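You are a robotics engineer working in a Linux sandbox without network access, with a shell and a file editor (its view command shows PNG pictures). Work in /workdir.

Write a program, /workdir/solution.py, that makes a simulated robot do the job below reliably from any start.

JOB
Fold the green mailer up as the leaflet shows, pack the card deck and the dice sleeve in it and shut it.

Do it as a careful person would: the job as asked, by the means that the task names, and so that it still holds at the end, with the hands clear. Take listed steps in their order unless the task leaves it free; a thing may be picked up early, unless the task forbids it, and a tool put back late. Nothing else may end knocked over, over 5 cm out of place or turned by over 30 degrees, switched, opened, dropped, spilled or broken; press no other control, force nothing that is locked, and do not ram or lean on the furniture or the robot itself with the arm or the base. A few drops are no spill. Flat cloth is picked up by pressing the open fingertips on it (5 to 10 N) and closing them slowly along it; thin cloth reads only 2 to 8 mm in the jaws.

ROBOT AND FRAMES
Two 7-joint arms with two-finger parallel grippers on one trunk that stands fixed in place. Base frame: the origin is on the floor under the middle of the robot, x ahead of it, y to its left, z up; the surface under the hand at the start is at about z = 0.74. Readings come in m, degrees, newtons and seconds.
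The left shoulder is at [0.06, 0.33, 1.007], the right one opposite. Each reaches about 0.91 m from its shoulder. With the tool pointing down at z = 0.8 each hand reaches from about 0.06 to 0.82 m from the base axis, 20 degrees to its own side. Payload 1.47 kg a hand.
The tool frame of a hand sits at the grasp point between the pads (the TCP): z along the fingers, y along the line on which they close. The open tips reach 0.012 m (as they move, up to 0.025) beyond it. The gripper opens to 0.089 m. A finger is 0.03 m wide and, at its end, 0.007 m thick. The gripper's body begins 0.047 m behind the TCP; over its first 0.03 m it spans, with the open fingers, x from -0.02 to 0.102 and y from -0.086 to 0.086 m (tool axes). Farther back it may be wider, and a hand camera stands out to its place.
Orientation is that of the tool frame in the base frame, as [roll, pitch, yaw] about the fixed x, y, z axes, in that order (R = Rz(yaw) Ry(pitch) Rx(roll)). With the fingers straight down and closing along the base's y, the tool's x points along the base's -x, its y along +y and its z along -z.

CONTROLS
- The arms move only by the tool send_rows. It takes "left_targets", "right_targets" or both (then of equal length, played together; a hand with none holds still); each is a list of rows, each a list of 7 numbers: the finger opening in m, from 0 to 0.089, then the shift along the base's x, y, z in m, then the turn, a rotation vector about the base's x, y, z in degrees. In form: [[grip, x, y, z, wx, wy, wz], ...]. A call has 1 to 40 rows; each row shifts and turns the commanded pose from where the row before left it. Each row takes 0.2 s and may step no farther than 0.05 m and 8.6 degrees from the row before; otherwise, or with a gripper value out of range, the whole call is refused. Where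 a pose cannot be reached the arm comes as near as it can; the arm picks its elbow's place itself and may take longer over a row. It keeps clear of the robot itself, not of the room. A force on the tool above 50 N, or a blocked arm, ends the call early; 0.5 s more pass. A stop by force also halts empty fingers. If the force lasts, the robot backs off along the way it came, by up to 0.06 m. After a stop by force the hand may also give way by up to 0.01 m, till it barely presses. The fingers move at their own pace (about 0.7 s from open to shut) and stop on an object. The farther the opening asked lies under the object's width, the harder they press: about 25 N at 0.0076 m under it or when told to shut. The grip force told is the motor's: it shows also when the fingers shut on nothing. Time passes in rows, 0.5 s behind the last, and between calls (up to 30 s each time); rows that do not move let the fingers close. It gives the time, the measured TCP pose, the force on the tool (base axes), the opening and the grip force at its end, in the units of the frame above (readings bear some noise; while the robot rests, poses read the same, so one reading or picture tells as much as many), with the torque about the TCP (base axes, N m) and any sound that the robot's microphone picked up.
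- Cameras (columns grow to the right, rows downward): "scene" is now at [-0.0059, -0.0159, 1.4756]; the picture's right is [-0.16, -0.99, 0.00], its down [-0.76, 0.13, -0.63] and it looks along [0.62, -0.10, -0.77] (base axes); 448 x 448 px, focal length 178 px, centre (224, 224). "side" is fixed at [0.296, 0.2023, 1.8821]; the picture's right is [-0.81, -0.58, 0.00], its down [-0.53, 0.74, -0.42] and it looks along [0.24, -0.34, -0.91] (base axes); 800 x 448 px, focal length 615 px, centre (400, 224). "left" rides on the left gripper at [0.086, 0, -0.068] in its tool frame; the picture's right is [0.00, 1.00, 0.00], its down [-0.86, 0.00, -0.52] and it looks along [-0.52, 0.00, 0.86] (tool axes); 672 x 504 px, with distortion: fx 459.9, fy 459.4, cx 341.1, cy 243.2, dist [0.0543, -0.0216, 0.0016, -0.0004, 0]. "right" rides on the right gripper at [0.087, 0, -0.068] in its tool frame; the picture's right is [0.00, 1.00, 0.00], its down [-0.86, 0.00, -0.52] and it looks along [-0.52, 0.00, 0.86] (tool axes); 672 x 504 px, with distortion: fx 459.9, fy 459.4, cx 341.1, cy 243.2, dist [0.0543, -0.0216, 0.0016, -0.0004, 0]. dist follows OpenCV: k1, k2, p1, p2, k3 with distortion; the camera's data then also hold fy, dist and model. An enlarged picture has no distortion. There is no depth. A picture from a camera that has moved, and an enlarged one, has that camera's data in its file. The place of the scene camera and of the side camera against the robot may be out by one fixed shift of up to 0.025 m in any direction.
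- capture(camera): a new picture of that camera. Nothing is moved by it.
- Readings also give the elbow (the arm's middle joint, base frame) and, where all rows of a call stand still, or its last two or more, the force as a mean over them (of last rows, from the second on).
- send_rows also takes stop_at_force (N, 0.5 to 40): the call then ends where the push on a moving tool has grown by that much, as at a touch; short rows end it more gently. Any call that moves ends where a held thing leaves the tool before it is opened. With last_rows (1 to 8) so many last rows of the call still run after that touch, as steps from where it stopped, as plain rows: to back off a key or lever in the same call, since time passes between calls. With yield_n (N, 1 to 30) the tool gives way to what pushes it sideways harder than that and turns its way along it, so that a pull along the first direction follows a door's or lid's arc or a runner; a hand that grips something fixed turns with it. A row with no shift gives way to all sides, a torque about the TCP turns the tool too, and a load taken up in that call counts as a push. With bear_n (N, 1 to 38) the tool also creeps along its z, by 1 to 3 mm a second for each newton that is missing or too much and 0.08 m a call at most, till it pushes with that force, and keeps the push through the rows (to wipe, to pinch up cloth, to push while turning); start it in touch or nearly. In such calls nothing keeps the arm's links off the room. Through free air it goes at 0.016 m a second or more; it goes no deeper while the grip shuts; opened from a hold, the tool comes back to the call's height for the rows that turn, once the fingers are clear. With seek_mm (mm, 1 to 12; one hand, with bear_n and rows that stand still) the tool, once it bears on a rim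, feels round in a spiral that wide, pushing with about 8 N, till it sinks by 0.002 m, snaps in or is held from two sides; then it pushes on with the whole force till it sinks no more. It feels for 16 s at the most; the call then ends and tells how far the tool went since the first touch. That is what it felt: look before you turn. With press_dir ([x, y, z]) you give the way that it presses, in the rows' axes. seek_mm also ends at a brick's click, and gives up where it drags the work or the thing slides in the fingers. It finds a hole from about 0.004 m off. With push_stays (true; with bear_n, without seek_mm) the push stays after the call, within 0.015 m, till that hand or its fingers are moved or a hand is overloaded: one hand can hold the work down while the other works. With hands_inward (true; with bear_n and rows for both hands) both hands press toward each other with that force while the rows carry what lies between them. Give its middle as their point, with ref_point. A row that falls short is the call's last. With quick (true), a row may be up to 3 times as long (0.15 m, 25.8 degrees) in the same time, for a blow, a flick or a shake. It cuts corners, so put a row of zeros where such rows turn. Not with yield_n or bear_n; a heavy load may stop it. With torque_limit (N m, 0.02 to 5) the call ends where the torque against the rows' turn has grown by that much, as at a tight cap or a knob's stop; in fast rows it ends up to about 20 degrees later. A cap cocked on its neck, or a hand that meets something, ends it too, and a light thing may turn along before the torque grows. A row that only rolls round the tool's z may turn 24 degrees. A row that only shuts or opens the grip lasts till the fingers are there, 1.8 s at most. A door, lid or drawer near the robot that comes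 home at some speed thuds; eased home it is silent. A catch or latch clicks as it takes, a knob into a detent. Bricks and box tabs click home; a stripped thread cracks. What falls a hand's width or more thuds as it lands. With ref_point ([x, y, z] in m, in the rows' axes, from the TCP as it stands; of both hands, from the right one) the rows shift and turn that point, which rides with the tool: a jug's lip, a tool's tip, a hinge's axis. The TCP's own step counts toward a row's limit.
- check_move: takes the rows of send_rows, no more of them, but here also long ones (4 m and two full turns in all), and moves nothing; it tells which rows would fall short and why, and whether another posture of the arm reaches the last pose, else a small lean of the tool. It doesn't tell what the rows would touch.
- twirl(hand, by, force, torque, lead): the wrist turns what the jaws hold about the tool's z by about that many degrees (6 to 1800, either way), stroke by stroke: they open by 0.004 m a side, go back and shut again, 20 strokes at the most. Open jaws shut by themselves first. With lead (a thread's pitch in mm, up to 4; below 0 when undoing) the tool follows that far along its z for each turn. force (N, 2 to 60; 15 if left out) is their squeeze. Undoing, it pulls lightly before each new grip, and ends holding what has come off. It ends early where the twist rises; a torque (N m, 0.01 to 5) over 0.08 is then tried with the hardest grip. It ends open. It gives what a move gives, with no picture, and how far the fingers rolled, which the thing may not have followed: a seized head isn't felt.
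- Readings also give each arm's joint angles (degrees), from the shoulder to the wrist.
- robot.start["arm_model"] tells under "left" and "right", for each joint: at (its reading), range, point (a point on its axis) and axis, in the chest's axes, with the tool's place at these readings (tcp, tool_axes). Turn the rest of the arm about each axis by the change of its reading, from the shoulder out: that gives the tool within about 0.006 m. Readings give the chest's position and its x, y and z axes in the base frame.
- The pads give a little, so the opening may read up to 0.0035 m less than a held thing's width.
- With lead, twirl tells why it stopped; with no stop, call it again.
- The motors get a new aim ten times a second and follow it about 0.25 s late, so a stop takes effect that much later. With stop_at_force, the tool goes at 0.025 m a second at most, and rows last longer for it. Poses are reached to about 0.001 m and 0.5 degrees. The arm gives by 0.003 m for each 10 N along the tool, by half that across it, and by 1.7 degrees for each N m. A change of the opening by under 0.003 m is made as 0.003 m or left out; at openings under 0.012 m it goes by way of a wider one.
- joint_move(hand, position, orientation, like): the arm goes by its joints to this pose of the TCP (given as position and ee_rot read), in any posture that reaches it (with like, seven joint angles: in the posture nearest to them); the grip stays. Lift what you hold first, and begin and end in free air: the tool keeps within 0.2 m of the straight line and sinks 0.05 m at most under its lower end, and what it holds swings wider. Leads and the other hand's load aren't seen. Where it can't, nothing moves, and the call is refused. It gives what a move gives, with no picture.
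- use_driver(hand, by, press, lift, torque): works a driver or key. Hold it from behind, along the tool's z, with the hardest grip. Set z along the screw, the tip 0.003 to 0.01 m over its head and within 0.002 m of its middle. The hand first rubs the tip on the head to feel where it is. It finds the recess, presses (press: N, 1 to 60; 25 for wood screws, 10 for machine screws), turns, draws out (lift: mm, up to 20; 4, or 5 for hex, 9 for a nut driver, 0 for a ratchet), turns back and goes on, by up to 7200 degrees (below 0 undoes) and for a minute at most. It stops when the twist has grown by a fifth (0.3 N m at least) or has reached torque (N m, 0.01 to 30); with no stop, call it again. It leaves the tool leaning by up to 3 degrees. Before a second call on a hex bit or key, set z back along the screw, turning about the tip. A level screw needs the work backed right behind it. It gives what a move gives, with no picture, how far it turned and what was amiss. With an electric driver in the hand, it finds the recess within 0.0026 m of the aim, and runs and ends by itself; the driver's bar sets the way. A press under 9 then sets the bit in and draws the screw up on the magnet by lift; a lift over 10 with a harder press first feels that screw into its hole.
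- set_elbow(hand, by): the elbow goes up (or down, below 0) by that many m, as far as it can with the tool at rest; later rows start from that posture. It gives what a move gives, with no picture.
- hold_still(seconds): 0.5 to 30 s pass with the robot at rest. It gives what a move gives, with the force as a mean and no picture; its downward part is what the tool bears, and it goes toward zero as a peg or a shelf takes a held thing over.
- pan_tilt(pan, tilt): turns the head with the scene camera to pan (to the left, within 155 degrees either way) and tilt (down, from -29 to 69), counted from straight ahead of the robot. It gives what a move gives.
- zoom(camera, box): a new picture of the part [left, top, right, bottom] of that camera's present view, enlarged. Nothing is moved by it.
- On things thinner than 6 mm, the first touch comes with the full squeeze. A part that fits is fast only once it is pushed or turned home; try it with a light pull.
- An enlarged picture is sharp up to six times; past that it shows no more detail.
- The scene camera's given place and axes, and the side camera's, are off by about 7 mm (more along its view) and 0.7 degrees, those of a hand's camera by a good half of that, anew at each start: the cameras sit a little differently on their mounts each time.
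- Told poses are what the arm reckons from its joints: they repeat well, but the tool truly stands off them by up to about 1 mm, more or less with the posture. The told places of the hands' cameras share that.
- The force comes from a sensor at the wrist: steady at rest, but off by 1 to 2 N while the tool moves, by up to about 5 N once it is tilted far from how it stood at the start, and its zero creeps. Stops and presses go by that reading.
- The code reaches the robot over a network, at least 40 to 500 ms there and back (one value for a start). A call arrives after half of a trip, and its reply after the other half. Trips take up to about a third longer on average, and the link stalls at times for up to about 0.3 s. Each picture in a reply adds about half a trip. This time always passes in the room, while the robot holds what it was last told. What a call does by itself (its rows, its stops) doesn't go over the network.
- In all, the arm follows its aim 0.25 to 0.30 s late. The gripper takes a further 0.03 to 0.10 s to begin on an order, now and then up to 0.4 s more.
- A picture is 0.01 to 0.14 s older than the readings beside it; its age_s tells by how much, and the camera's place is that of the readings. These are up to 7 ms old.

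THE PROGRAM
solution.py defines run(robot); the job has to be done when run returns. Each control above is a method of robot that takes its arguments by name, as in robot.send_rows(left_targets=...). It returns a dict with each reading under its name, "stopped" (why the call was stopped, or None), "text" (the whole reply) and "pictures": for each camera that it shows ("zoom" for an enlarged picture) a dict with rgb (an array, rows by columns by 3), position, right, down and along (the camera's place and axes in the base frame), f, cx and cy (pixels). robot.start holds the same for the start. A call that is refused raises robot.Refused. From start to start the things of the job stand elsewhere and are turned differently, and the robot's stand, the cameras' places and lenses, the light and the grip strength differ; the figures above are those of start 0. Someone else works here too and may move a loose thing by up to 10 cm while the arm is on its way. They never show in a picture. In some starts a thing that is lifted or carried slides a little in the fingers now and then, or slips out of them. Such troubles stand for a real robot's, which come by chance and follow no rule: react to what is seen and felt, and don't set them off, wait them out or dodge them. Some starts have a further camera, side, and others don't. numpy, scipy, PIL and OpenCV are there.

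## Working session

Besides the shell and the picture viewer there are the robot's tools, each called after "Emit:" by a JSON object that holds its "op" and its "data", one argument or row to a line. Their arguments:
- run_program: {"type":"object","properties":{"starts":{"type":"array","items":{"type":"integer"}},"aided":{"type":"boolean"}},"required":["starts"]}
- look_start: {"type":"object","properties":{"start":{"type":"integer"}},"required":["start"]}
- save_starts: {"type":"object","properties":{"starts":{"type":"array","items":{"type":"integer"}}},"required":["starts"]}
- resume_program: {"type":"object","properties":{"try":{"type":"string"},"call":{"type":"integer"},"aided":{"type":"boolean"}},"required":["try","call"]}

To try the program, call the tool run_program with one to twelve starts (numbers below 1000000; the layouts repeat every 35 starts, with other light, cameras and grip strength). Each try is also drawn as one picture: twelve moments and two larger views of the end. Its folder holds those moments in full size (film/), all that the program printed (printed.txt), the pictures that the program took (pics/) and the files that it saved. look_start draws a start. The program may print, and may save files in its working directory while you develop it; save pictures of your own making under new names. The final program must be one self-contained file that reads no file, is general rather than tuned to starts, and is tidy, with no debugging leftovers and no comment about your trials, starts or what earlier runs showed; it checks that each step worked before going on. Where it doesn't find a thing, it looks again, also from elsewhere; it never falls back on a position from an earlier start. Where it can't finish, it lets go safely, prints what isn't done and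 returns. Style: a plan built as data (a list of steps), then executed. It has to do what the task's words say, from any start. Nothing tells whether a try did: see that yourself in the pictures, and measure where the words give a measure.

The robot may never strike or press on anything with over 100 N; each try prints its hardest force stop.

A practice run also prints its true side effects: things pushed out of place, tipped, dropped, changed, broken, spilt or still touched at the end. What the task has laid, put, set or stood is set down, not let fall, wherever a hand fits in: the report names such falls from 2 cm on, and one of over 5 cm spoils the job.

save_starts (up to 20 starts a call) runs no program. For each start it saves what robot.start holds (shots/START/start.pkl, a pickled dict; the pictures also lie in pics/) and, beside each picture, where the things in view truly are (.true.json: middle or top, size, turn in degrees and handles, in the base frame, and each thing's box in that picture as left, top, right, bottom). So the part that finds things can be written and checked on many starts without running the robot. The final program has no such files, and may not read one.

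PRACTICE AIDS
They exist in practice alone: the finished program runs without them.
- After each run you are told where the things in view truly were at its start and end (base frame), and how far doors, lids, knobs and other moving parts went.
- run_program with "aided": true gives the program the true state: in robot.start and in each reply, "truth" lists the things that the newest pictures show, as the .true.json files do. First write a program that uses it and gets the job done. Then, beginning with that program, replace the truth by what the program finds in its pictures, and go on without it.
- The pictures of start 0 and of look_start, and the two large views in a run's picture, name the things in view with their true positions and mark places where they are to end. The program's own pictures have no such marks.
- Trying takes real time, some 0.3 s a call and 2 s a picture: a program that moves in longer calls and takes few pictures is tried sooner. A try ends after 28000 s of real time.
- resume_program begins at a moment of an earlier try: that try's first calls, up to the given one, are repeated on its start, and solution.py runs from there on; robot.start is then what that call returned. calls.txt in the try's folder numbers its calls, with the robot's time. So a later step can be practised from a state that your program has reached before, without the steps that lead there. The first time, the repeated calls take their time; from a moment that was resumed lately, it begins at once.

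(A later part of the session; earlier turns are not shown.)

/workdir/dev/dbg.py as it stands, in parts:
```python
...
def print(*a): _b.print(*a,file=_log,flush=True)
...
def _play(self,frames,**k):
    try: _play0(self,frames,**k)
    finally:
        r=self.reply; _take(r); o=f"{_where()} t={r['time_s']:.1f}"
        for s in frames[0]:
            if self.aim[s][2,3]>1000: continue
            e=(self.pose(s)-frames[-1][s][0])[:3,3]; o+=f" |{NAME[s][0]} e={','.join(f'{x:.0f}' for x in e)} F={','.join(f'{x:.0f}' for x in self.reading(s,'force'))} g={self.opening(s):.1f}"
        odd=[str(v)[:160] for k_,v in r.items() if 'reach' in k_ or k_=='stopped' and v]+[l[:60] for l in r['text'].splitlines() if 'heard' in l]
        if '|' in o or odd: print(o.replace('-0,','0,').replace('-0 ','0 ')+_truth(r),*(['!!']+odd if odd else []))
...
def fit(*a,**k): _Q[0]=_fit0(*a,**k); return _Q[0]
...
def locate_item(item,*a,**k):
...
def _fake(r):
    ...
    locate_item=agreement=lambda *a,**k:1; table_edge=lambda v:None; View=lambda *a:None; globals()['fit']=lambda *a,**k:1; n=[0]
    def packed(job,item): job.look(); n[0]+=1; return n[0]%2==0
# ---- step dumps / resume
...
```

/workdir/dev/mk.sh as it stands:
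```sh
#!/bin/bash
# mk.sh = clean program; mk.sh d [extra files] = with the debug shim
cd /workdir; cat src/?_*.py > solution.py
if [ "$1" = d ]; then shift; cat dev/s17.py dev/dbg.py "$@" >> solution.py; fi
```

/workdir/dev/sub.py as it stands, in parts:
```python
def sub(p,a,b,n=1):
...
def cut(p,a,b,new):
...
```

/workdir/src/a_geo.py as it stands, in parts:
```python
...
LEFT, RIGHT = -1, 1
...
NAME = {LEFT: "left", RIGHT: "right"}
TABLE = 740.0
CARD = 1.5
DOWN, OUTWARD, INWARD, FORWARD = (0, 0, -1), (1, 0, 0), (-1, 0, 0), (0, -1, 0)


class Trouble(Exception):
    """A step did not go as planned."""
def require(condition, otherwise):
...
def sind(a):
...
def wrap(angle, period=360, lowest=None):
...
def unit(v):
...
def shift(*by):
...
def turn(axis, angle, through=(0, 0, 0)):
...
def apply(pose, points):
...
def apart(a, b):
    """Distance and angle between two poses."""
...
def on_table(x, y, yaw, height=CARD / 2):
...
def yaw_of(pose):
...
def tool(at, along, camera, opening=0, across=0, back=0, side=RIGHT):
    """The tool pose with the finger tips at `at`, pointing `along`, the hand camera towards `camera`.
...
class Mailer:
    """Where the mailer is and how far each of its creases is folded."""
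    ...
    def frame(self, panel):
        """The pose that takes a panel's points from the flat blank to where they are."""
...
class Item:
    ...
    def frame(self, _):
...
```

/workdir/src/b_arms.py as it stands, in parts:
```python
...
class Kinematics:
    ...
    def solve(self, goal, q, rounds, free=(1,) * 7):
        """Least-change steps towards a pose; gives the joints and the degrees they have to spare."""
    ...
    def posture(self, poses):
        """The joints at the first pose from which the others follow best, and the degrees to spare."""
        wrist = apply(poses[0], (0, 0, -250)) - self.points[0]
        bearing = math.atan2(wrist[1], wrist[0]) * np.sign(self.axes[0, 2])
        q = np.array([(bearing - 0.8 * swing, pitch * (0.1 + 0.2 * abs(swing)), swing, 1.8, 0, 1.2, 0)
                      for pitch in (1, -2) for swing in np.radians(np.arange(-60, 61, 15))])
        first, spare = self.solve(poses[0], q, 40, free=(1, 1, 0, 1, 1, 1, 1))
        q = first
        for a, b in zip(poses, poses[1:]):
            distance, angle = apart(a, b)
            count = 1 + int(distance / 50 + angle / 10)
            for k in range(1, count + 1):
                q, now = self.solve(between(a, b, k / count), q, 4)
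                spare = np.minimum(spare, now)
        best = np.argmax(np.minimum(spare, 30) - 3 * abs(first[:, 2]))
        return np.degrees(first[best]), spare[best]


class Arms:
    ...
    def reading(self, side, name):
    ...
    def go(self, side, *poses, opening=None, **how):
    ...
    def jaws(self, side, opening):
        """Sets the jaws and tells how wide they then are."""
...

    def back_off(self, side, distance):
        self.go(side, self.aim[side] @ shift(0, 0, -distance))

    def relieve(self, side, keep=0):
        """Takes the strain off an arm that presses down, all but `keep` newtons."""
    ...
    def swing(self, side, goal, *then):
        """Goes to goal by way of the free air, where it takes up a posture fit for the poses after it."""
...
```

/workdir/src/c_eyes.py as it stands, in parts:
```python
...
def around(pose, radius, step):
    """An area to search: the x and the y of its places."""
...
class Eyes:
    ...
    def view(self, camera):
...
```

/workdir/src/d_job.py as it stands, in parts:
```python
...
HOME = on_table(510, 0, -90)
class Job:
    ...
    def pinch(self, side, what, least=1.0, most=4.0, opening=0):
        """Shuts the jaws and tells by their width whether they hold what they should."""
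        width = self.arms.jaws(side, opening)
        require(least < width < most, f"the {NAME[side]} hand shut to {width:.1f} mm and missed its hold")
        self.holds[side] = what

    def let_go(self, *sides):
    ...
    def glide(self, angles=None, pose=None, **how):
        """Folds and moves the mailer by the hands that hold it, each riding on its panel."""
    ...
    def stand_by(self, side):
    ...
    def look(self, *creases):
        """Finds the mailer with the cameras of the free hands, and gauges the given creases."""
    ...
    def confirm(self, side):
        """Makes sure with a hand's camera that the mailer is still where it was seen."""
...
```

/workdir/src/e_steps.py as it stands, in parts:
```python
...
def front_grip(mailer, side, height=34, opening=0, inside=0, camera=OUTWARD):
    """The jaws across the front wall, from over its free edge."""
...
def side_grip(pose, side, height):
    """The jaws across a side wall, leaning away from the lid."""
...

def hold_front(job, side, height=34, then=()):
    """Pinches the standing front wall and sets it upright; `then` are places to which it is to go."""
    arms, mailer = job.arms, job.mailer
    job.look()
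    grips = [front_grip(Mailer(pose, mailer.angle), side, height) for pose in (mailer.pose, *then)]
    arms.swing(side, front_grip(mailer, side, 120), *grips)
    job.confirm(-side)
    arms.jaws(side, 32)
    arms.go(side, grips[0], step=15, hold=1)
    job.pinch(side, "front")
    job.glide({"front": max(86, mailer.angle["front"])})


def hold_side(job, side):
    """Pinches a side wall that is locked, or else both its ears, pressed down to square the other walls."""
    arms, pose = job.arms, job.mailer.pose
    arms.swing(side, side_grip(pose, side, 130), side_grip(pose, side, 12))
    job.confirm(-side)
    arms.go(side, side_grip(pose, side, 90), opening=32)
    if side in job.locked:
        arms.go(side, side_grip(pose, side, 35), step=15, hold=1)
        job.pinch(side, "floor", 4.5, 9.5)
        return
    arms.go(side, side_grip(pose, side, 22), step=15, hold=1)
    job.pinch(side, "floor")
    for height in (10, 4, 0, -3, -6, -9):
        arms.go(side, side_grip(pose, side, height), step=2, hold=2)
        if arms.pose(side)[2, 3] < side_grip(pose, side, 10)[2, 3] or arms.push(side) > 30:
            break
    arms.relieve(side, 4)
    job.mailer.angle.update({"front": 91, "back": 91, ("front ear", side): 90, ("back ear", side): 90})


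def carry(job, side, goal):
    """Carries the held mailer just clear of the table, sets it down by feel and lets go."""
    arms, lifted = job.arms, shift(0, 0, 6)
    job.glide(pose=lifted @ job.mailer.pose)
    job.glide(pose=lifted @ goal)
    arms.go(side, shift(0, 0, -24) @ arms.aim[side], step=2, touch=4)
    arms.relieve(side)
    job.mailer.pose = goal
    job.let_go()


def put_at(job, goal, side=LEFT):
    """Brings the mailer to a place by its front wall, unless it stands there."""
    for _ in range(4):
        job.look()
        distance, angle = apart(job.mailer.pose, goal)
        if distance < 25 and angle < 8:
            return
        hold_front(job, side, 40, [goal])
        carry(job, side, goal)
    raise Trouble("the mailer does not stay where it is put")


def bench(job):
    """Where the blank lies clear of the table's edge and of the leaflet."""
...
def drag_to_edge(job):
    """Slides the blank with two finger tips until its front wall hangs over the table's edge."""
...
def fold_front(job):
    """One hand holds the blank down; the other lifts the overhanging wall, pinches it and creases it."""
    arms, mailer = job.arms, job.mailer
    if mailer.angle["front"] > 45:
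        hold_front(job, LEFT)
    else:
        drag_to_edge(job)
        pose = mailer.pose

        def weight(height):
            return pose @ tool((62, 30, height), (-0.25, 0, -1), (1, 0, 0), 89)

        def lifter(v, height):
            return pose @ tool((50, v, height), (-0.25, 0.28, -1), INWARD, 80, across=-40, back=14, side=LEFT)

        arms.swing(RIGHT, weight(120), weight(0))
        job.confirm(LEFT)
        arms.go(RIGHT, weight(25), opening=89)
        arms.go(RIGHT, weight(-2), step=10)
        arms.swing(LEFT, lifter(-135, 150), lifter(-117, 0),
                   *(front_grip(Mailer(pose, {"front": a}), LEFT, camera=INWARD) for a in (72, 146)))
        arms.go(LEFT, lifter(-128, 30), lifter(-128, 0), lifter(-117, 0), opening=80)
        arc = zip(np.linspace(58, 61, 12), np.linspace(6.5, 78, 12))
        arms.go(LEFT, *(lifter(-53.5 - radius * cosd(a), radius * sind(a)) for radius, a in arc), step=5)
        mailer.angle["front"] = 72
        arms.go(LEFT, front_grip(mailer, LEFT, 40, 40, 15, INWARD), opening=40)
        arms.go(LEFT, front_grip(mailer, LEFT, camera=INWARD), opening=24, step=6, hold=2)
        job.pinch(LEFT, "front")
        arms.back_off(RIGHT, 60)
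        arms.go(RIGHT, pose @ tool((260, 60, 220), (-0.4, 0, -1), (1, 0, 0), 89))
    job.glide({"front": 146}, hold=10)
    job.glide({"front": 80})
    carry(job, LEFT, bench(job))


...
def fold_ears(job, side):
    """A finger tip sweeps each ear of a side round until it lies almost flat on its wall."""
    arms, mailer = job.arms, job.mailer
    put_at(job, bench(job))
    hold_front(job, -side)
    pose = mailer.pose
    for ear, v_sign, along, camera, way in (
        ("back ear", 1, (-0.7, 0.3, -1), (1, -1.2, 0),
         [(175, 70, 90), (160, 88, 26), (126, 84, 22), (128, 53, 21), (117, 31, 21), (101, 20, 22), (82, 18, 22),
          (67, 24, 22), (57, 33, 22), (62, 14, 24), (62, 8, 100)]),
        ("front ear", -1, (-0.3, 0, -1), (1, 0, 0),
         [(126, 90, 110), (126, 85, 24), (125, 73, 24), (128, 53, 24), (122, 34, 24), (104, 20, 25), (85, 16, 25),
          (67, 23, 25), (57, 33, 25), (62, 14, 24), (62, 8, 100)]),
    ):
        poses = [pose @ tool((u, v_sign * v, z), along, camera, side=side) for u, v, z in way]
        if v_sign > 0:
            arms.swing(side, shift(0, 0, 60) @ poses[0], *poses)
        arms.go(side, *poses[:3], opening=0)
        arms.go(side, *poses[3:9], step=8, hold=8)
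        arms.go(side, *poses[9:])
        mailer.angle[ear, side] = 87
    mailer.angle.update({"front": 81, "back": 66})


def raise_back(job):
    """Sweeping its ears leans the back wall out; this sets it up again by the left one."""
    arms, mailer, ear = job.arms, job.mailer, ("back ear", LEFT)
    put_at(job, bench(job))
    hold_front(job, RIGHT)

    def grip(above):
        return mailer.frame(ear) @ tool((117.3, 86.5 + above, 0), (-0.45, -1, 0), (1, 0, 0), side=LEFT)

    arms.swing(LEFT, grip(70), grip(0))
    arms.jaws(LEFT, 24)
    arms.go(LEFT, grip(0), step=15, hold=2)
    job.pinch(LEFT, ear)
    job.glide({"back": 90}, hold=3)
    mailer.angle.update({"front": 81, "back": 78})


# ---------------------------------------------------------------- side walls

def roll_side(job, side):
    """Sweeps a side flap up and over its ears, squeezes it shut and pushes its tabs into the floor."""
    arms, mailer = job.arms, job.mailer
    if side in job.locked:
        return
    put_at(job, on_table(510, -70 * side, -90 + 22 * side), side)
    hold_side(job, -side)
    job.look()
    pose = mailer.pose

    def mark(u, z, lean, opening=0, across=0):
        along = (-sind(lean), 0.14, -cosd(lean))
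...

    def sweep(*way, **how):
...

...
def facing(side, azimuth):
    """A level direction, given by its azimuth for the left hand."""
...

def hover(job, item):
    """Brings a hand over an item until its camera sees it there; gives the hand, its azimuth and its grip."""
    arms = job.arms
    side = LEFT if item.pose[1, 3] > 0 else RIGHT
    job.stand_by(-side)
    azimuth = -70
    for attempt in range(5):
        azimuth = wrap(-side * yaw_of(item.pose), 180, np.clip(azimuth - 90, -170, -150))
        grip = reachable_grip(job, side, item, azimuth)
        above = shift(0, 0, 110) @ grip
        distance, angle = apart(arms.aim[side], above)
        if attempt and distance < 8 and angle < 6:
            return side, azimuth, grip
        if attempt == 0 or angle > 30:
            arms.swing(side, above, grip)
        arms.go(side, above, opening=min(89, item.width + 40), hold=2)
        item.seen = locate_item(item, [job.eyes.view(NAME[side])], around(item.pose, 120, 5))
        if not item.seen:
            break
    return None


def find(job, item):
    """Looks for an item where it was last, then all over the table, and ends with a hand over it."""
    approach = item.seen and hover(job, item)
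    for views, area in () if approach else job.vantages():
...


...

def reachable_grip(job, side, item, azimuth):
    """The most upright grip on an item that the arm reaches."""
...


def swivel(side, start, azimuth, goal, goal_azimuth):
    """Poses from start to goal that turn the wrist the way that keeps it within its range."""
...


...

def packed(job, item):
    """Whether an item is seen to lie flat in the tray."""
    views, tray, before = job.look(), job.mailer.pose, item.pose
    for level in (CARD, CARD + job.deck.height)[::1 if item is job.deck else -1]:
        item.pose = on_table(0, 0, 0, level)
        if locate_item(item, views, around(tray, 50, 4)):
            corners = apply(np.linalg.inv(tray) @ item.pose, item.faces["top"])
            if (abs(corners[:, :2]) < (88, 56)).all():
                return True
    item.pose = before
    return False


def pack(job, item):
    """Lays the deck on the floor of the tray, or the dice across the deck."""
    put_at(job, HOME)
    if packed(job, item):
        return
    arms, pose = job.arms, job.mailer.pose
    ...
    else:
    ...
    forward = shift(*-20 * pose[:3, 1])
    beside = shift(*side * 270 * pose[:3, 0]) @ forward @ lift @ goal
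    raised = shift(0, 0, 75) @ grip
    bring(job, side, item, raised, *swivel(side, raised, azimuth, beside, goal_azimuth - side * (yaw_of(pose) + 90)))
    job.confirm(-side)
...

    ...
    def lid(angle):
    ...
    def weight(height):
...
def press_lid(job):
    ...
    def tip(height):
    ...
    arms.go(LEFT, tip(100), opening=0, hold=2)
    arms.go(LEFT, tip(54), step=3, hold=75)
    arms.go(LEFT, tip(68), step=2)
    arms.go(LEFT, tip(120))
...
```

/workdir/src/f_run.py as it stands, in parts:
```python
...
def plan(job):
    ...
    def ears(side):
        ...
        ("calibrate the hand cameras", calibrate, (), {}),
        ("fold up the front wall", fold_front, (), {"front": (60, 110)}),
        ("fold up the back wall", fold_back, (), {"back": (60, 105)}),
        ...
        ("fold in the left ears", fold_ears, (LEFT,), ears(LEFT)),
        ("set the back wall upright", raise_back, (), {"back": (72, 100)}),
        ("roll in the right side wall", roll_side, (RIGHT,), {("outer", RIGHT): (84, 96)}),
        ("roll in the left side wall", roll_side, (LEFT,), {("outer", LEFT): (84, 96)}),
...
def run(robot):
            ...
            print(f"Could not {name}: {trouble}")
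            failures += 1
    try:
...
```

```bash
cd /workdir && cat dev/sub.py && dev/py - <<'E'
from sub import *
sub('b','''        q = np.array([(bearing - 0.8 * swing, pitch * (0.1 + 0.2 * abs(swing)), swing, 1.8, 0, 1.2, 0)
                      for pitch in (1, -2) for swing in np.radians(np.arange(-60, 61, 15))])
        first, spare = self.solve(poses[0], q, 40, free=(1, 1, 0, 1, 1, 1, 1))
        q = first
''','''        q = np.array([(bearing - 0.8 * swing, pitch * (0.1 + 0.2 * abs(swing)), swing, 1.8, 0, 1.2, 0)
                      for pitch in (1, -2) for swing in np.radians(np.arange(-75, 76, 15))])
        q, _ = self.solve(poses[0], q, 25, free=(1, 1, 0, 1, 1, 1, 1))
        first, spare = self.solve(poses[0], q, 20)
        q = first
''')
sub('b','''    def back_off(self''','''    def wait(self, seconds):
        for _ in range(seconds // 15):
            self.reply = self.robot.hold_still(seconds=15)

    def back_off(self''')
sub('d','''        """Shuts the jaws and tells by their width whether they hold what they should."""
        width = self.arms.jaws(side, opening)
''','''        """Shuts the jaws gently and tells by their width whether they hold what they should."""
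        for stage in (most + 12, most + 4):
            if stage < self.arms.grip[side] - 3:
                self.arms.jaws(side, stage)
        width = self.arms.jaws(side, opening)
''')
sub('e','''def hold_front(job, side, height=34, then=()):
    """Pinches the standing front wall and sets it upright; `then` are places to which it is to go."""
    arms, mailer = job.arms, job.mailer
    job.look()
    grips = [front_grip(Mailer(pose, mailer.angle), side, height) for pose in (mailer.pose, *then)]
''','''def hold_front(job, side, height=34, then=()):
    """Pinches the standing front wall and sets it upright; `then` are the states to which it is to go."""
    arms, mailer = job.arms, job.mailer
    job.look()
    grips = [front_grip(state, side, height) for state in (mailer, *then)]
''')
sub('e','''        hold_front(job, side, 40, [goal])''','''        hold_front(job, side, 40, [Mailer(goal, job.mailer.angle)])''')
cut('e','''    if mailer.angle["front"] > 45:
        hold_front(job, LEFT)
''','''        def weight(height):''','''
    def bent():
        return [Mailer(mailer.pose, {"front": a}) for a in (90, 120, 146, 120)] + [Mailer(bench(job), {"front": 86})]

    if mailer.angle["front"] > 45:
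        hold_front(job, LEFT, then=bent())
    else:
        drag_to_edge(job)
        pose = mailer.pose

''')
sub('e','''                   *(front_grip(Mailer(pose, {"front": a}), LEFT, camera=INWARD) for a in (72, 146)))''','''                   *(front_grip(state, LEFT, camera=INWARD) for state in [Mailer(pose, {"front": 72}), *bent()]))''')
sub('e','''    job.glide({"front": 146}, hold=10)
    job.glide({"front": 80})''','''    job.glide({"front": 146})
    arms.wait(CREASING)
    job.glide({"front": 86})''')
sub('a','''CARD = 1.5
''','''CARD = 1.5
CREASING = 60   # seconds for which a wall is held bent over, so that it springs back to upright
''')
E
sed -n '/^def fold_front/,/^def fold_back/p' src/e_steps.py | head -24
python3 - <<'E'
s=open('/workdir/dev/dbg.py').read()
s=s.replace("""            e=(self.pose(s)-frames[-1][s][0])[:3,3];""","""            _q=self.reading(s,'joint angles'); _l=np.degrees(self.kinematics[s].limits); _m=np.minimum(_q-_l[:,0],_l[:,1]-_q)
            if (_m.min()<8 or _q[5]<0) and not hasattr(type(self.robot),'fake'): o+=f' !!J{_m.argmin()+1}:'+','.join(f'{x:.0f}' for x in _q)
            e=(self.pose(s)-frames[-1][s][0])[:3,3];""")
open('/workdir/dev/dbg.py','w').write(s)
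E
dev/mk.sh d; for e in 260 323 345 380 424; do echo "edge $e"; python3 dev/dry.py $e 500,0,-90 600,420,100 500,-400,0 | cut -c1-150; done
```

```text
def sub(p,a,b,n=1):
    p='/workdir/'+({'a':'src/a_geo.py','b':'src/b_arms.py','c':'src/c_eyes.py','d':'src/d_job.py','e':'src/e_steps.py','f':'src/f_run.py'}.get(p,p))
    s=open(p).read(); assert a in s,a; open(p,'w').write(s.replace(a,b,n))
def cut(p,a,b,new):
    "replace from a up to (not including) b"
    p='/workdir/'+({'a':'src/a_geo.py','b':'src/b_arms.py','c':'src/c_eyes.py','d':'src/d_job.py','e':'src/e_steps.py','f':'src/f_run.py'}.get(p,p))
    s=open(p).read(); i=s.index(a); j=s.index(b,i) if b else len(s); open(p,'w').write(s[:i]+new+s[j:])
def fold_front(job):
    """One hand holds the blank down; the other lifts the overhanging wall, pinches it and creases it."""
    arms, mailer = job.arms, job.mailer

    def bent():
        return [Mailer(mailer.pose, {"front": a}) for a in (90, 120, 146, 120)] + [Mailer(bench(job), {"front": 86})]

    if mailer.angle["front"] > 45:
        hold_front(job, LEFT, then=bent())
    else:
        drag_to_edge(job)
        pose = mailer.pose

        def weight(height):
            return pose @ tool((62, 30, height), (-0.25, 0, -1), (1, 0, 0), 89)

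        def lifter(v, height):
            return pose @ tool((50, v, height), (-0.25, 0.28, -1), INWARD, 80, across=-40, back=14, side=LEFT)

        arms.swing(RIGHT, weight(120), weight(0))
        job.confirm(LEFT)
        arms.go(RIGHT, weight(25), opening=89)
        arms.go(RIGHT, weight(-2), step=10)
        arms.swing(LEFT, lifter(-135, 150), lifter(-117, 0),
edge 260
bring<pack:1152 l:J7lim=4
edge 323
bring<pack:1152 l:J7lim=4
edge 345
bring<pack:1152 l:J7lim=4
edge 380
bring<pack:1152 l:J7lim=4
edge 424
bring<pack:1152 l:J7lim=4
```

```bash
cd /workdir && cat > /tmp/e.py <<'E'
_END=6; CREASING=15
_plan1=plan
def again(job,t):
    global CREASING; CREASING=t; print('HOLD',t); fold_front(job); job.look('front'); job.arms.wait(15); job.look('front')
def plan(job): return _plan1(job)+[('x',again,(t,),{}) for t in (45,60,120)]
E
dev/mk.sh d /tmp/e.py; python3 dev/dry.py 323 500,0,-90 600,420,100 500,-400,0 | cut -c1-150
```

```text
(no output)
```

Emit:
{"op": "run_program", "data": {
  "starts": [1],
  "aided": true
}}

```text
start 1: the program ran to its end; ended at 660 s after 210 calls; force stops 0; side effects: none; picture: runs/047_start1/film.png
truly, at the start (base frame, m): green mailer middle [0.491, -0.029, 0.741], turned -106.0 degrees; card deck middle [0.426, 0.34, 0.749], turned -95.0 degrees; green mailer inside top [0.495, -0.03, 0.742], turned -106.0 degrees; dice sleeve middle [0.444, -0.426, 0.751], turned 46.0 degrees; green mailer left front ear middle [0.442, 0.101, 0.741], turned to -0.0 degrees (shut 90.0, open 0.0); green mailer right inner wall middle [0.44, -0.21, 0.741], turned to 0.0 degrees (shut 90.0, open 0.0); green mailer left wall top middle [0.534, 0.12, 0.741], turned to 0.0 degrees (shut 90.0, open 0.0); green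 mailer left outer wall middle [0.525, 0.088, 0.741], turned to -0.0 degrees (shut 90.0, open 0.0); green mailer right wall top middle [0.449, -0.178, 0.741], turned to 0.0 degrees (shut 90.0, open 0.0); green mailer left inner wall middle [0.543, 0.152, 0.741], turned to 0.0 degrees (shut 90.0, open 0.0); green mailer right outer wall middle [0.458, -0.146, 0.741], turned to -0.0 degrees (shut 90.0, open 0.0); green mailer right back ear middle [0.54, -0.159, 0.741], turned to 0.0 degrees (shut 90.0, open 0.0); green mailer front wall middle [0.41, -0.006, 0.741], turned to 0.0 degrees (shut 90.0, open 0.0); green mailer left back ear middle [0.601, 0.056, 0.741], turned to 0.0 degrees (shut 90.0, open 0.0); green mailer right lid wing middle [0.625, -0.177, 0.741], turned to 0.0 degrees (shut 90.0, open 0.0); green mailer right front ear middle [0.381, -0.114, 0.741], turned to -0.0 degrees (shut 90.0, open 0.0)
truly, at the end (base frame, m): green mailer middle [0.481, -0.001, 0.741], turned -90.0 degrees; card deck middle [0.473, 0.41, 0.749], turned -95.0 degrees; green mailer inside top [0.485, -0.001, 0.742], turned -90.0 degrees; dice sleeve middle [0.444, -0.426, 0.751], turned 46.0 degrees; green mailer right inner wall middle [0.481, -0.189, 0.741], turned to 0.2 degrees (shut 90.0, open 0.0); green mailer left inner wall middle [0.48, 0.187, 0.741], turned to -0.0 degrees (shut 90.0, open 0.0); green mailer right wall top middle [0.481, -0.156, 0.741], turned to 0.3 degrees (shut 90.0, open 0.0); green mailer left wall top middle [0.48, 0.154, 0.741], turned to 0.2 degrees (shut 90.0, open 0.0); green mailer right front ear middle [0.425, -0.113, 0.77], turned to -1.2 degrees (shut 90.0, open 0.0); green mailer left front ear middle [0.424, 0.111, 0.77],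 turned to -1.2 degrees (shut 90.0, open 0.0); green mailer left outer wall middle [0.481, 0.121, 0.741], turned to 0.2 degrees (shut 90.0, open 0.0); green mailer right outer wall middle [0.481, -0.123, 0.741], turned to 0.1 degrees (shut 90.0, open 0.0); green mailer left back ear middle [0.563, 0.111, 0.741], turned to 0.3 degrees (shut 90.0, open 0.0); green mailer right back ear middle [0.564, -0.113, 0.741], turned to 0.1 degrees (shut 90.0, open 0.0); green mailer left lid wing middle [0.65, 0.105, 0.741], turned to 0.3 degrees (shut 90.0, open 0.0); green mailer right lid wing middle [0.65, -0.107, 0.741], turned to 0.2 degrees (shut 90.0, open 0.0)
truly, parts that move: green mailer left front ear turns from 90 (shut) to 0 (open) degrees: -0 at the start, -9.6 to -0 on the way, -1.2 at the end; green mailer right inner wall turns from 90 (shut) to 0 (open) degrees: 0 at the start, 0 to 0.2 on the way, 0.2 at the end; green mailer left wall top turns from 90 (shut) to 0 (open) degrees: 0 at the start, 0 to 0.2 on the way, 0.2 at the end; green mailer left outer wall turns from 90 (shut) to 0 (open) degrees: -0 at the start, -0 to 0.3 on the way, 0.2 at the end; green mailer right wall top turns from 90 (shut) to 0 (open) degrees: 0 at the start, 0 to 0.4 on the way, 0.3 at the end; green mailer left inner wall turns from 90 (shut) to 0 (open) degrees: 0 at the start, 0 to 0 on the way, -0 at the end; green mailer right outer wall turns from 90 (shut) to 0 (open) degrees: -0 at the start, -0.7 to 0.1 on the way, 0.1 at the end; green mailer right back ear turns from 90 (shut) to 0 (open) degrees: 0 at the start, 0 to 0.1 on the way, 0.1 at the end
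```

```bash
cd /workdir && dev/last.sh 047 '' 900 | sed -n '/STEP 5/,$p' | grep -E 'HOLD|look|glide|!!|Could' | cut -c1-150 | sed 's/<again:[0-9]*//'
```

```text
 look fold_front:859 v23 q=0.96 err=-1.8,-0.2,0.9 edge=323.0
glide<fold_front:883 #103 |l e=0,0,2 F=1,0,3 g=2.0 dbox=-0,2,0,0 fr=145 feL=-5 feR=-4
glide<fold_front:885 #105 |l e=0,0,2 F=1,-1,4 g=2.0 dbox=1,2,0,0 fr=86
glide:648<carry<fold_front:886 #106 |l e=0,0,-1 F=0,0,0 g=2.0 dbox=1,3,-3,0 fr=85
glide:648<carry<fold_front:886 #107 |l e=0,0,0 F=0,0,0 g=2.0 dbox=1,3,-4,0 fr=84
carry<fold_front:886 #108 |l e=0,0,19 F=0,0,0 g=2.0 dbox=1,3,-6,0 fr=86 !! stopped in row 5 (left hand): the force on the tool changed by as much as w
 look v26 q=0.95 err=-2.1,-0.5,0.6 fr=86/86
HOLD 45
glide:648<hold_front<fold_front #127 |l e=0,0,0 F=0,0,0 g=2.0 dbox=0,0,0,0 fr=86
glide:648<fold_front #128 |l e=1,0,2 F=1,0,3 g=2.0 dbox=2,-1,0,0 fr=145 feL=-5 feR=-5
glide:648<fold_front #132 |l e=0,0,0 F=0,0,0 g=2.0 dbox=1,0,0,0 fr=86
glide:648<carry<fold_front #133 |l e=0,0,0 F=0,0,0 g=2.0 dbox=0,-1,-1,0 fr=85
glide:648<carry<fold_front #134 |l e=0,0,0 F=0,0,0 g=2.0 dbox=0,-1,-1,0 fr=85
carry:800<fold_front #135 |l e=0,-1,18 F=0,0,0 g=2.0 dbox=1,-1,-6,0 fr=86 !! stopped in row 5 (left hand): the force on the tool changed by
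 look again:1487 v29 q=0.95 err=-1.8,0.9,0.5 fr=86/86
 look again:1487 v31 q=0.96 err=-1.8,0.8,0.5 fr=86/86
HOLD 60
glide:648<hold_front<fold_front #155 |l e=0,0,0 F=0,0,0 g=2.0 dbox=-0,0,0,0 fr=86
glide:648<fold_front #156 |l e=0,-1,2 F=2,0,2 g=2.0 dbox=1,-1,1,-1 fr=144 feL=-5 feR=-5
glide:648<fold_front #161 |l e=0,0,0 F=0,0,0 g=2.0 dbox=-0,0,0,0 fr=86
glide:648<carry<fold_front #162 |l e=0,1,0 F=0,0,0 g=2.0 dbox=-0,0,-1,0 fr=85
glide:648<carry<fold_front #163 |l e=0,0,-1 F=0,0,0 g=2.0 dbox=0,-1,-1,0 fr=85
carry:800<fold_front #164 |l e=0,-1,18 F=0,0,0 g=2.0 dbox=0,-1,-6,0 fr=86 !! stopped in row 6 (left hand): the force on the tool changed by
 look again:1487 v34 q=0.95 err=-1.6,0.7,0.4 fr=87/86
 look again:1487 v36 q=0.95 err=-1.6,0.6,0.4 fr=86/86
HOLD 120
glide:648<hold_front<fold_front #184 |l e=0,0,-1 F=0,0,0 g=2.0 dbox=1,0,0,1 fr=86
glide:648<fold_front #185 |l e=0,-1,2 F=0,0,2 g=2.0 dbox=2,-2,0,-0 fr=145 feL=-6 feR=-6
glide:648<fold_front #194 |l e=-1,0,0 F=0,0,0 g=2.0 dbox=1,-1,0,1 fr=86
glide:648<carry<fold_front #195 |l e=0,0,-1 F=0,0,0 g=2.0 dbox=1,-1,-1,1 fr=85
glide:648<carry<fold_front #196 |l e=0,0,0 F=0,0,0 g=2.0 dbox=0,-1,-1,0 fr=84
carry:800<fold_front #197 |l e=0,0,18 F=0,0,0 g=2.0 dbox=1,-1,-6,0 fr=86 !! stopped in row 5 (left hand): the force on the tool changed by 
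 look again:1487 v39 q=0.96 err=-1.8,0.4,0.5 fr=86/86
 look again:1487 v41 q=0.95 err=-1.8,0.4,0.5 fr=86/86
```

```bash
cd /workdir && dev/py - <<'E'
from sub import *
sub('a','CREASING = 60 ','CREASING = 45 ')
sub('e','''job.glide({"front": max(86, mailer.angle["front"])})''','''job.glide({"front": max(88, mailer.angle["front"])})''')
sub('e','''    job.glide({"front": 86})
''','''    job.glide({"front": 88})
''')
sub('e','''[Mailer(bench(job), {"front": 86})]''','''[Mailer(bench(job), {"front": 88})]''')
sub('e','''    mailer.angle.update({"front": 81, "back": 66})''','''    mailer.angle["back"] = min(66, mailer.angle["back"])''')
cut('e','def hold_side(job, side):','def carry(job','''def hold_side(job, side):
    """Pinches a side wall that is locked, or else both its ears, which then keep the other walls square."""
    arms, mailer, pose = job.arms, job.mailer, job.mailer.pose
    arms.swing(side, side_grip(pose, side, 130), side_grip(pose, side, 12))
    job.confirm(-side)
    if not job.locked:
        raise_back(job, -side)
    arms.go(side, side_grip(pose, side, 90), opening=32)
    arms.go(side, side_grip(pose, side, 35 if side in job.locked else 22), step=15, hold=1)
    job.pinch(side, "floor", *((4.5, 9.5) if side in job.locked else (1, 4)))
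    mailer.angle.update({("front ear", side): 90, ("back ear", side): 90})
    if not job.locked:
        job.let_go(-side)
    for height in (6, 0, -6):
        job.look()
        if min(mailer.angle["front"], mailer.angle["back"]) > 85:
            return
        arms.go(side, side_grip(pose, side, height), step=2, hold=2)
        arms.relieve(side, 4)
    raise Trouble("the front and back walls do not stand square")


def raise_back(job, side):
    """Holds the back wall upright by one of its ears."""
    arms, ear = job.arms, ("back ear", side)

    def grip(above):
        return job.mailer.frame(ear) @ tool((117.3, 86.5 + above, 0), (-0.45, -1, 0), (1, 0, 0), side=side)

    arms.swing(side, grip(70), grip(0))
    arms.jaws(side, 24)
    arms.go(side, grip(0), step=15, hold=2)
    job.pinch(side, ear)
    job.glide({"back": 91}, hold=3)


''')
cut('e','def raise_back(job):','# ---------------------------------------------------------------- side walls','')
sub('e','''    hold_side(job, -side)
    job.look()
''','''    hold_side(job, -side)
''')
sub('f','''        ("set the back wall upright", raise_back, (), {"back": (72, 100)}),
''','')
sub('f','''fold_front, (), {"front": (60, 110)}''','''fold_front, (), {"front": (82, 100)}''')
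# items
cut('e','def hover(job, item):','def find(job','''def hover(job, item):
    """Brings a hand over an item until its camera sees it there; gives the hand, its azimuth and its grip."""
    arms = job.arms
    side = LEFT if item.pose[1, 3] > 0 else RIGHT
    job.stand_by(-side)
    x, y, _ = item.pose[:3, 3] - arms.kinematics[side].points[0]
    in_tray = job.locked and apart(item.pose, job.mailer.pose)[0] < 90
    azimuth = -125 if in_tray else max(math.degrees(math.atan2(-side * y, x)), 10) - 60
    for attempt in range(5):
        azimuth = wrap(-side * yaw_of(item.pose), 180, azimuth - 90)
        grip = reachable_grip(job, side, item, azimuth, 0.11 if in_tray else 0)
        above = shift(0, 0, 110) @ grip
        distance, angle = apart(arms.aim[side], above)
        if attempt and distance < 8 and angle < 6:
            return side, azimuth, grip
        if attempt == 0 or angle > 30:
            arms.swing(side, above, grip)
        arms.go(side, above, opening=min(89, item.width + (14 if in_tray else 40)), hold=2)
        item.seen = locate_item(item, [job.eyes.view(NAME[side])], around(item.pose, 120, 5))
        if not item.seen:
            break
    return None


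''')
cut('e','def reachable_grip(','def swivel','''def reachable_grip(job, side, item, azimuth, lean):
    """The most upright grip on an item that the arm reaches; `lean` keeps the hand off the open lid."""
    ahead = facing(side, azimuth)
    across = np.cross(DOWN, ahead)
    place = item.pose[:3, 3] + ahead * (12 if item is job.deck else 0)
    out = unit((place - job.arms.kinematics[side].points[0]) * (1, 1, 0))
    for pitch, roll in ((0, 0), (10, 0), (15, 5), (25, 10), (35, 13)):
        along = DOWN + ahead * np.sign(ahead @ out) * sind(pitch) + across * np.sign(across @ out) * sind(roll)
        height = max(6, 2 + 15 * sind(pitch) + (item.width / 2 + 14) * sind(roll))
        grip = tool(place + (0, 0, height), along + (lean, 0, 0), ahead, item.width)
        if job.arms.kinematics[side].posture([shift(0, 0, 110) @ grip, grip])[1] > 10:
            return grip
    raise Trouble(f"the {item.name} is out of reach")


''')
cut('e','def packed(job, item):','def pack(job','''def packed(job, item):
    """Whether an item is seen to lie in the tray, clear of where the wings and the tuck will go."""
    views, tray, before = job.look(), job.mailer.pose, item.pose
    finds = []
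    for level in (CARD,) if item is job.deck else (CARD, CARD + job.deck.height):
        item.pose = on_table(0, 0, 0, level)
        if locate_item(item, views, around(tray, 70, 4)):
            finds.append((fit(item, views), item.pose))
    item.pose = max(finds, key=lambda find: find[0])[1] if finds else before
    u, v, _ = apply(np.linalg.inv(tray) @ item.pose, item.faces["top"]).T
    return bool(finds) and abs(u).max() < 66 and -48 < v.min() and v.max() < 57


''')
sub('e','''    beside = shift(*side * 270 * pose[:3, 0]) @ forward @ lift @ goal
''','''    beside = shift(*side * 270 * pose[:3, 0]) @ forward @ lift @ turn((0, 0, 1), -side * 30, goal[:3, 3]) @ goal
''')
sub('e','goal_azimuth - side * (yaw_of(pose) + 90)))','goal_azimuth + 30 - side * (yaw_of(pose) + 90)))')
sub('e','''    put_at(job, HOME)
    hold_front(job, LEFT, 46)
''','''    in_sight = job.mailer.angle["wing", RIGHT] < 30
    if in_sight:
        pack(job, job.dice)
    put_at(job, HOME)
    hold_front(job, LEFT, 46)
    require(not in_sight or packed(job, job.dice), "the dice sleeve has shifted")
''')
sub('e','''    arms.go(LEFT, tip(54), step=3, hold=75)
''','''    arms.go(LEFT, tip(54), step=3, hold=1, touch=22)
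    arms.wait(15)
''')
sub('f','''            failures += 1''','''            failures += 1''')
E
python3 - <<'E'
s=open('/workdir/dev/dbg.py').read()
s=s.replace("def packed(job,item): job.look(); n[0]+=1; return n[0]%2==0","def packed(job,item): job.look(); n[0]+=1; return n[0]%2==0 or n[0]>4")
open('/workdir/dev/dbg.py','w').write(s)
E
dev/mk.sh d; PAN=1 python3 dev/dry.py 323 500,0,-90 600,420,100 473,-411,156 | cut -c1-170
```

```text
carry<fold_front:902 l:knu/fr=2
relieve:350<carry<fold_front:902 l:knu/fr=2
fold_back:924 r:cam/wR=1
fold_ears:954 r:knu/fr=2
fold_ears:954 l:knu/fr=2
carry:816<put_at<roll_side:967 r:knu/fr=2
relieve:350<carry<put_at<roll_side:967 r:knu/fr=2
roll_side:998 r:ink/oR=1 r:ink/rR=1
relieve<roll_side:999 r:ink/oR=1 r:ink/rR=1
carry:816<put_at<roll_side:967 l:knu/fr=2
relieve:350<carry<put_at<roll_side:967 l:knu/fr=2
roll_side:998 l:ink/oL=1 l:ink/rL=1
relieve<roll_side:999 l:ink/oL=1 l:ink/rL=1
carry:816<put_at<pack:1137 l:knu/fr=2
relieve:350<carry<put_at<pack:1137 l:knu/fr=2
set_down<pack:1155 r:ouu/li=2 r:out/li=2 r:ouu/tu=1 r:out/tu=2
squeeze_wing<fold_flaps:1220 r:ink/wR=-1 r:knu/wR=-1 r:out/wR=-1
squeeze_wing<fold_flaps:1220 r:bod/wR=-1
squeeze_wing<fold_flaps:1220 r:bod/wR=-0 r:knu/wR=2
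fold_tuck<fold_flaps:1223 l:knu/tu=-1 l:ink/tu=1 l:out/tu=2
fold_tuck<fold_flaps:1223 l:bod/tu=-0
fold_tuck<fold_flaps:1223 l:bod/tu=1
fold_tuck<fold_flaps:1223 l:bod/tu=-0
squeeze_wing<fold_flaps:1224 l:ink/wL=-1 l:knu/wL=-1 l:out/wL=-1
squeeze_wing<fold_flaps:1224 l:bod/wL=-1
squeeze_wing<fold_flaps:1224 l:bod/wL=-0 l:knu/wL=2
shut_lid:1265 l:knu/tu=-1 l:ink/tu=-1 l:out/tu=-1 l:bod/tu=-1 l:ouu/tu=-1
shut_lid:1266 l:ouu/tu=-1 l:bod/tu=-0 l:out/tu=0 l:ouu/li=1 l:out/li=0
shut_lid:1267 l:ouu/li=1 l:out/li=1 l:ouu/tu=-1 l:bod/tu=-1
```

```bash
cd /workdir && dev/mk.sh && timeout 500 dev/py dev/replay.py 2>&1 | tail -8 | cut -c1-200; dev/mk.sh d
```

```text
[33] True True [-0.31  1.78 -0.03] [(80, 79.6)] 1
[34, 35] True True [ 0.45  0.46 -0.11] [(77, 75.8)] 5
[37, 38] True True [0.61 0.81 0.21] [(94, 91.3), (84, 83.8)] 4
[40] True True [0.3  0.06 0.5 ] [(90, 90.1), (88, 84.2)] 3
[45, 46] True True [0.79 0.61 0.04] [(90, 89.6)] 3
[60, 61] True True [0.61 0.38 0.35] [(82, 83.2), (102, 103.6), (98, 98.9)] 5
[63, 64] True True [-0.04  0.46 -0.04] [(90, 91.1)] 5
[65, 66] True True [ 0.59  0.13 -0.04] [(83, 83.8)] 4
```

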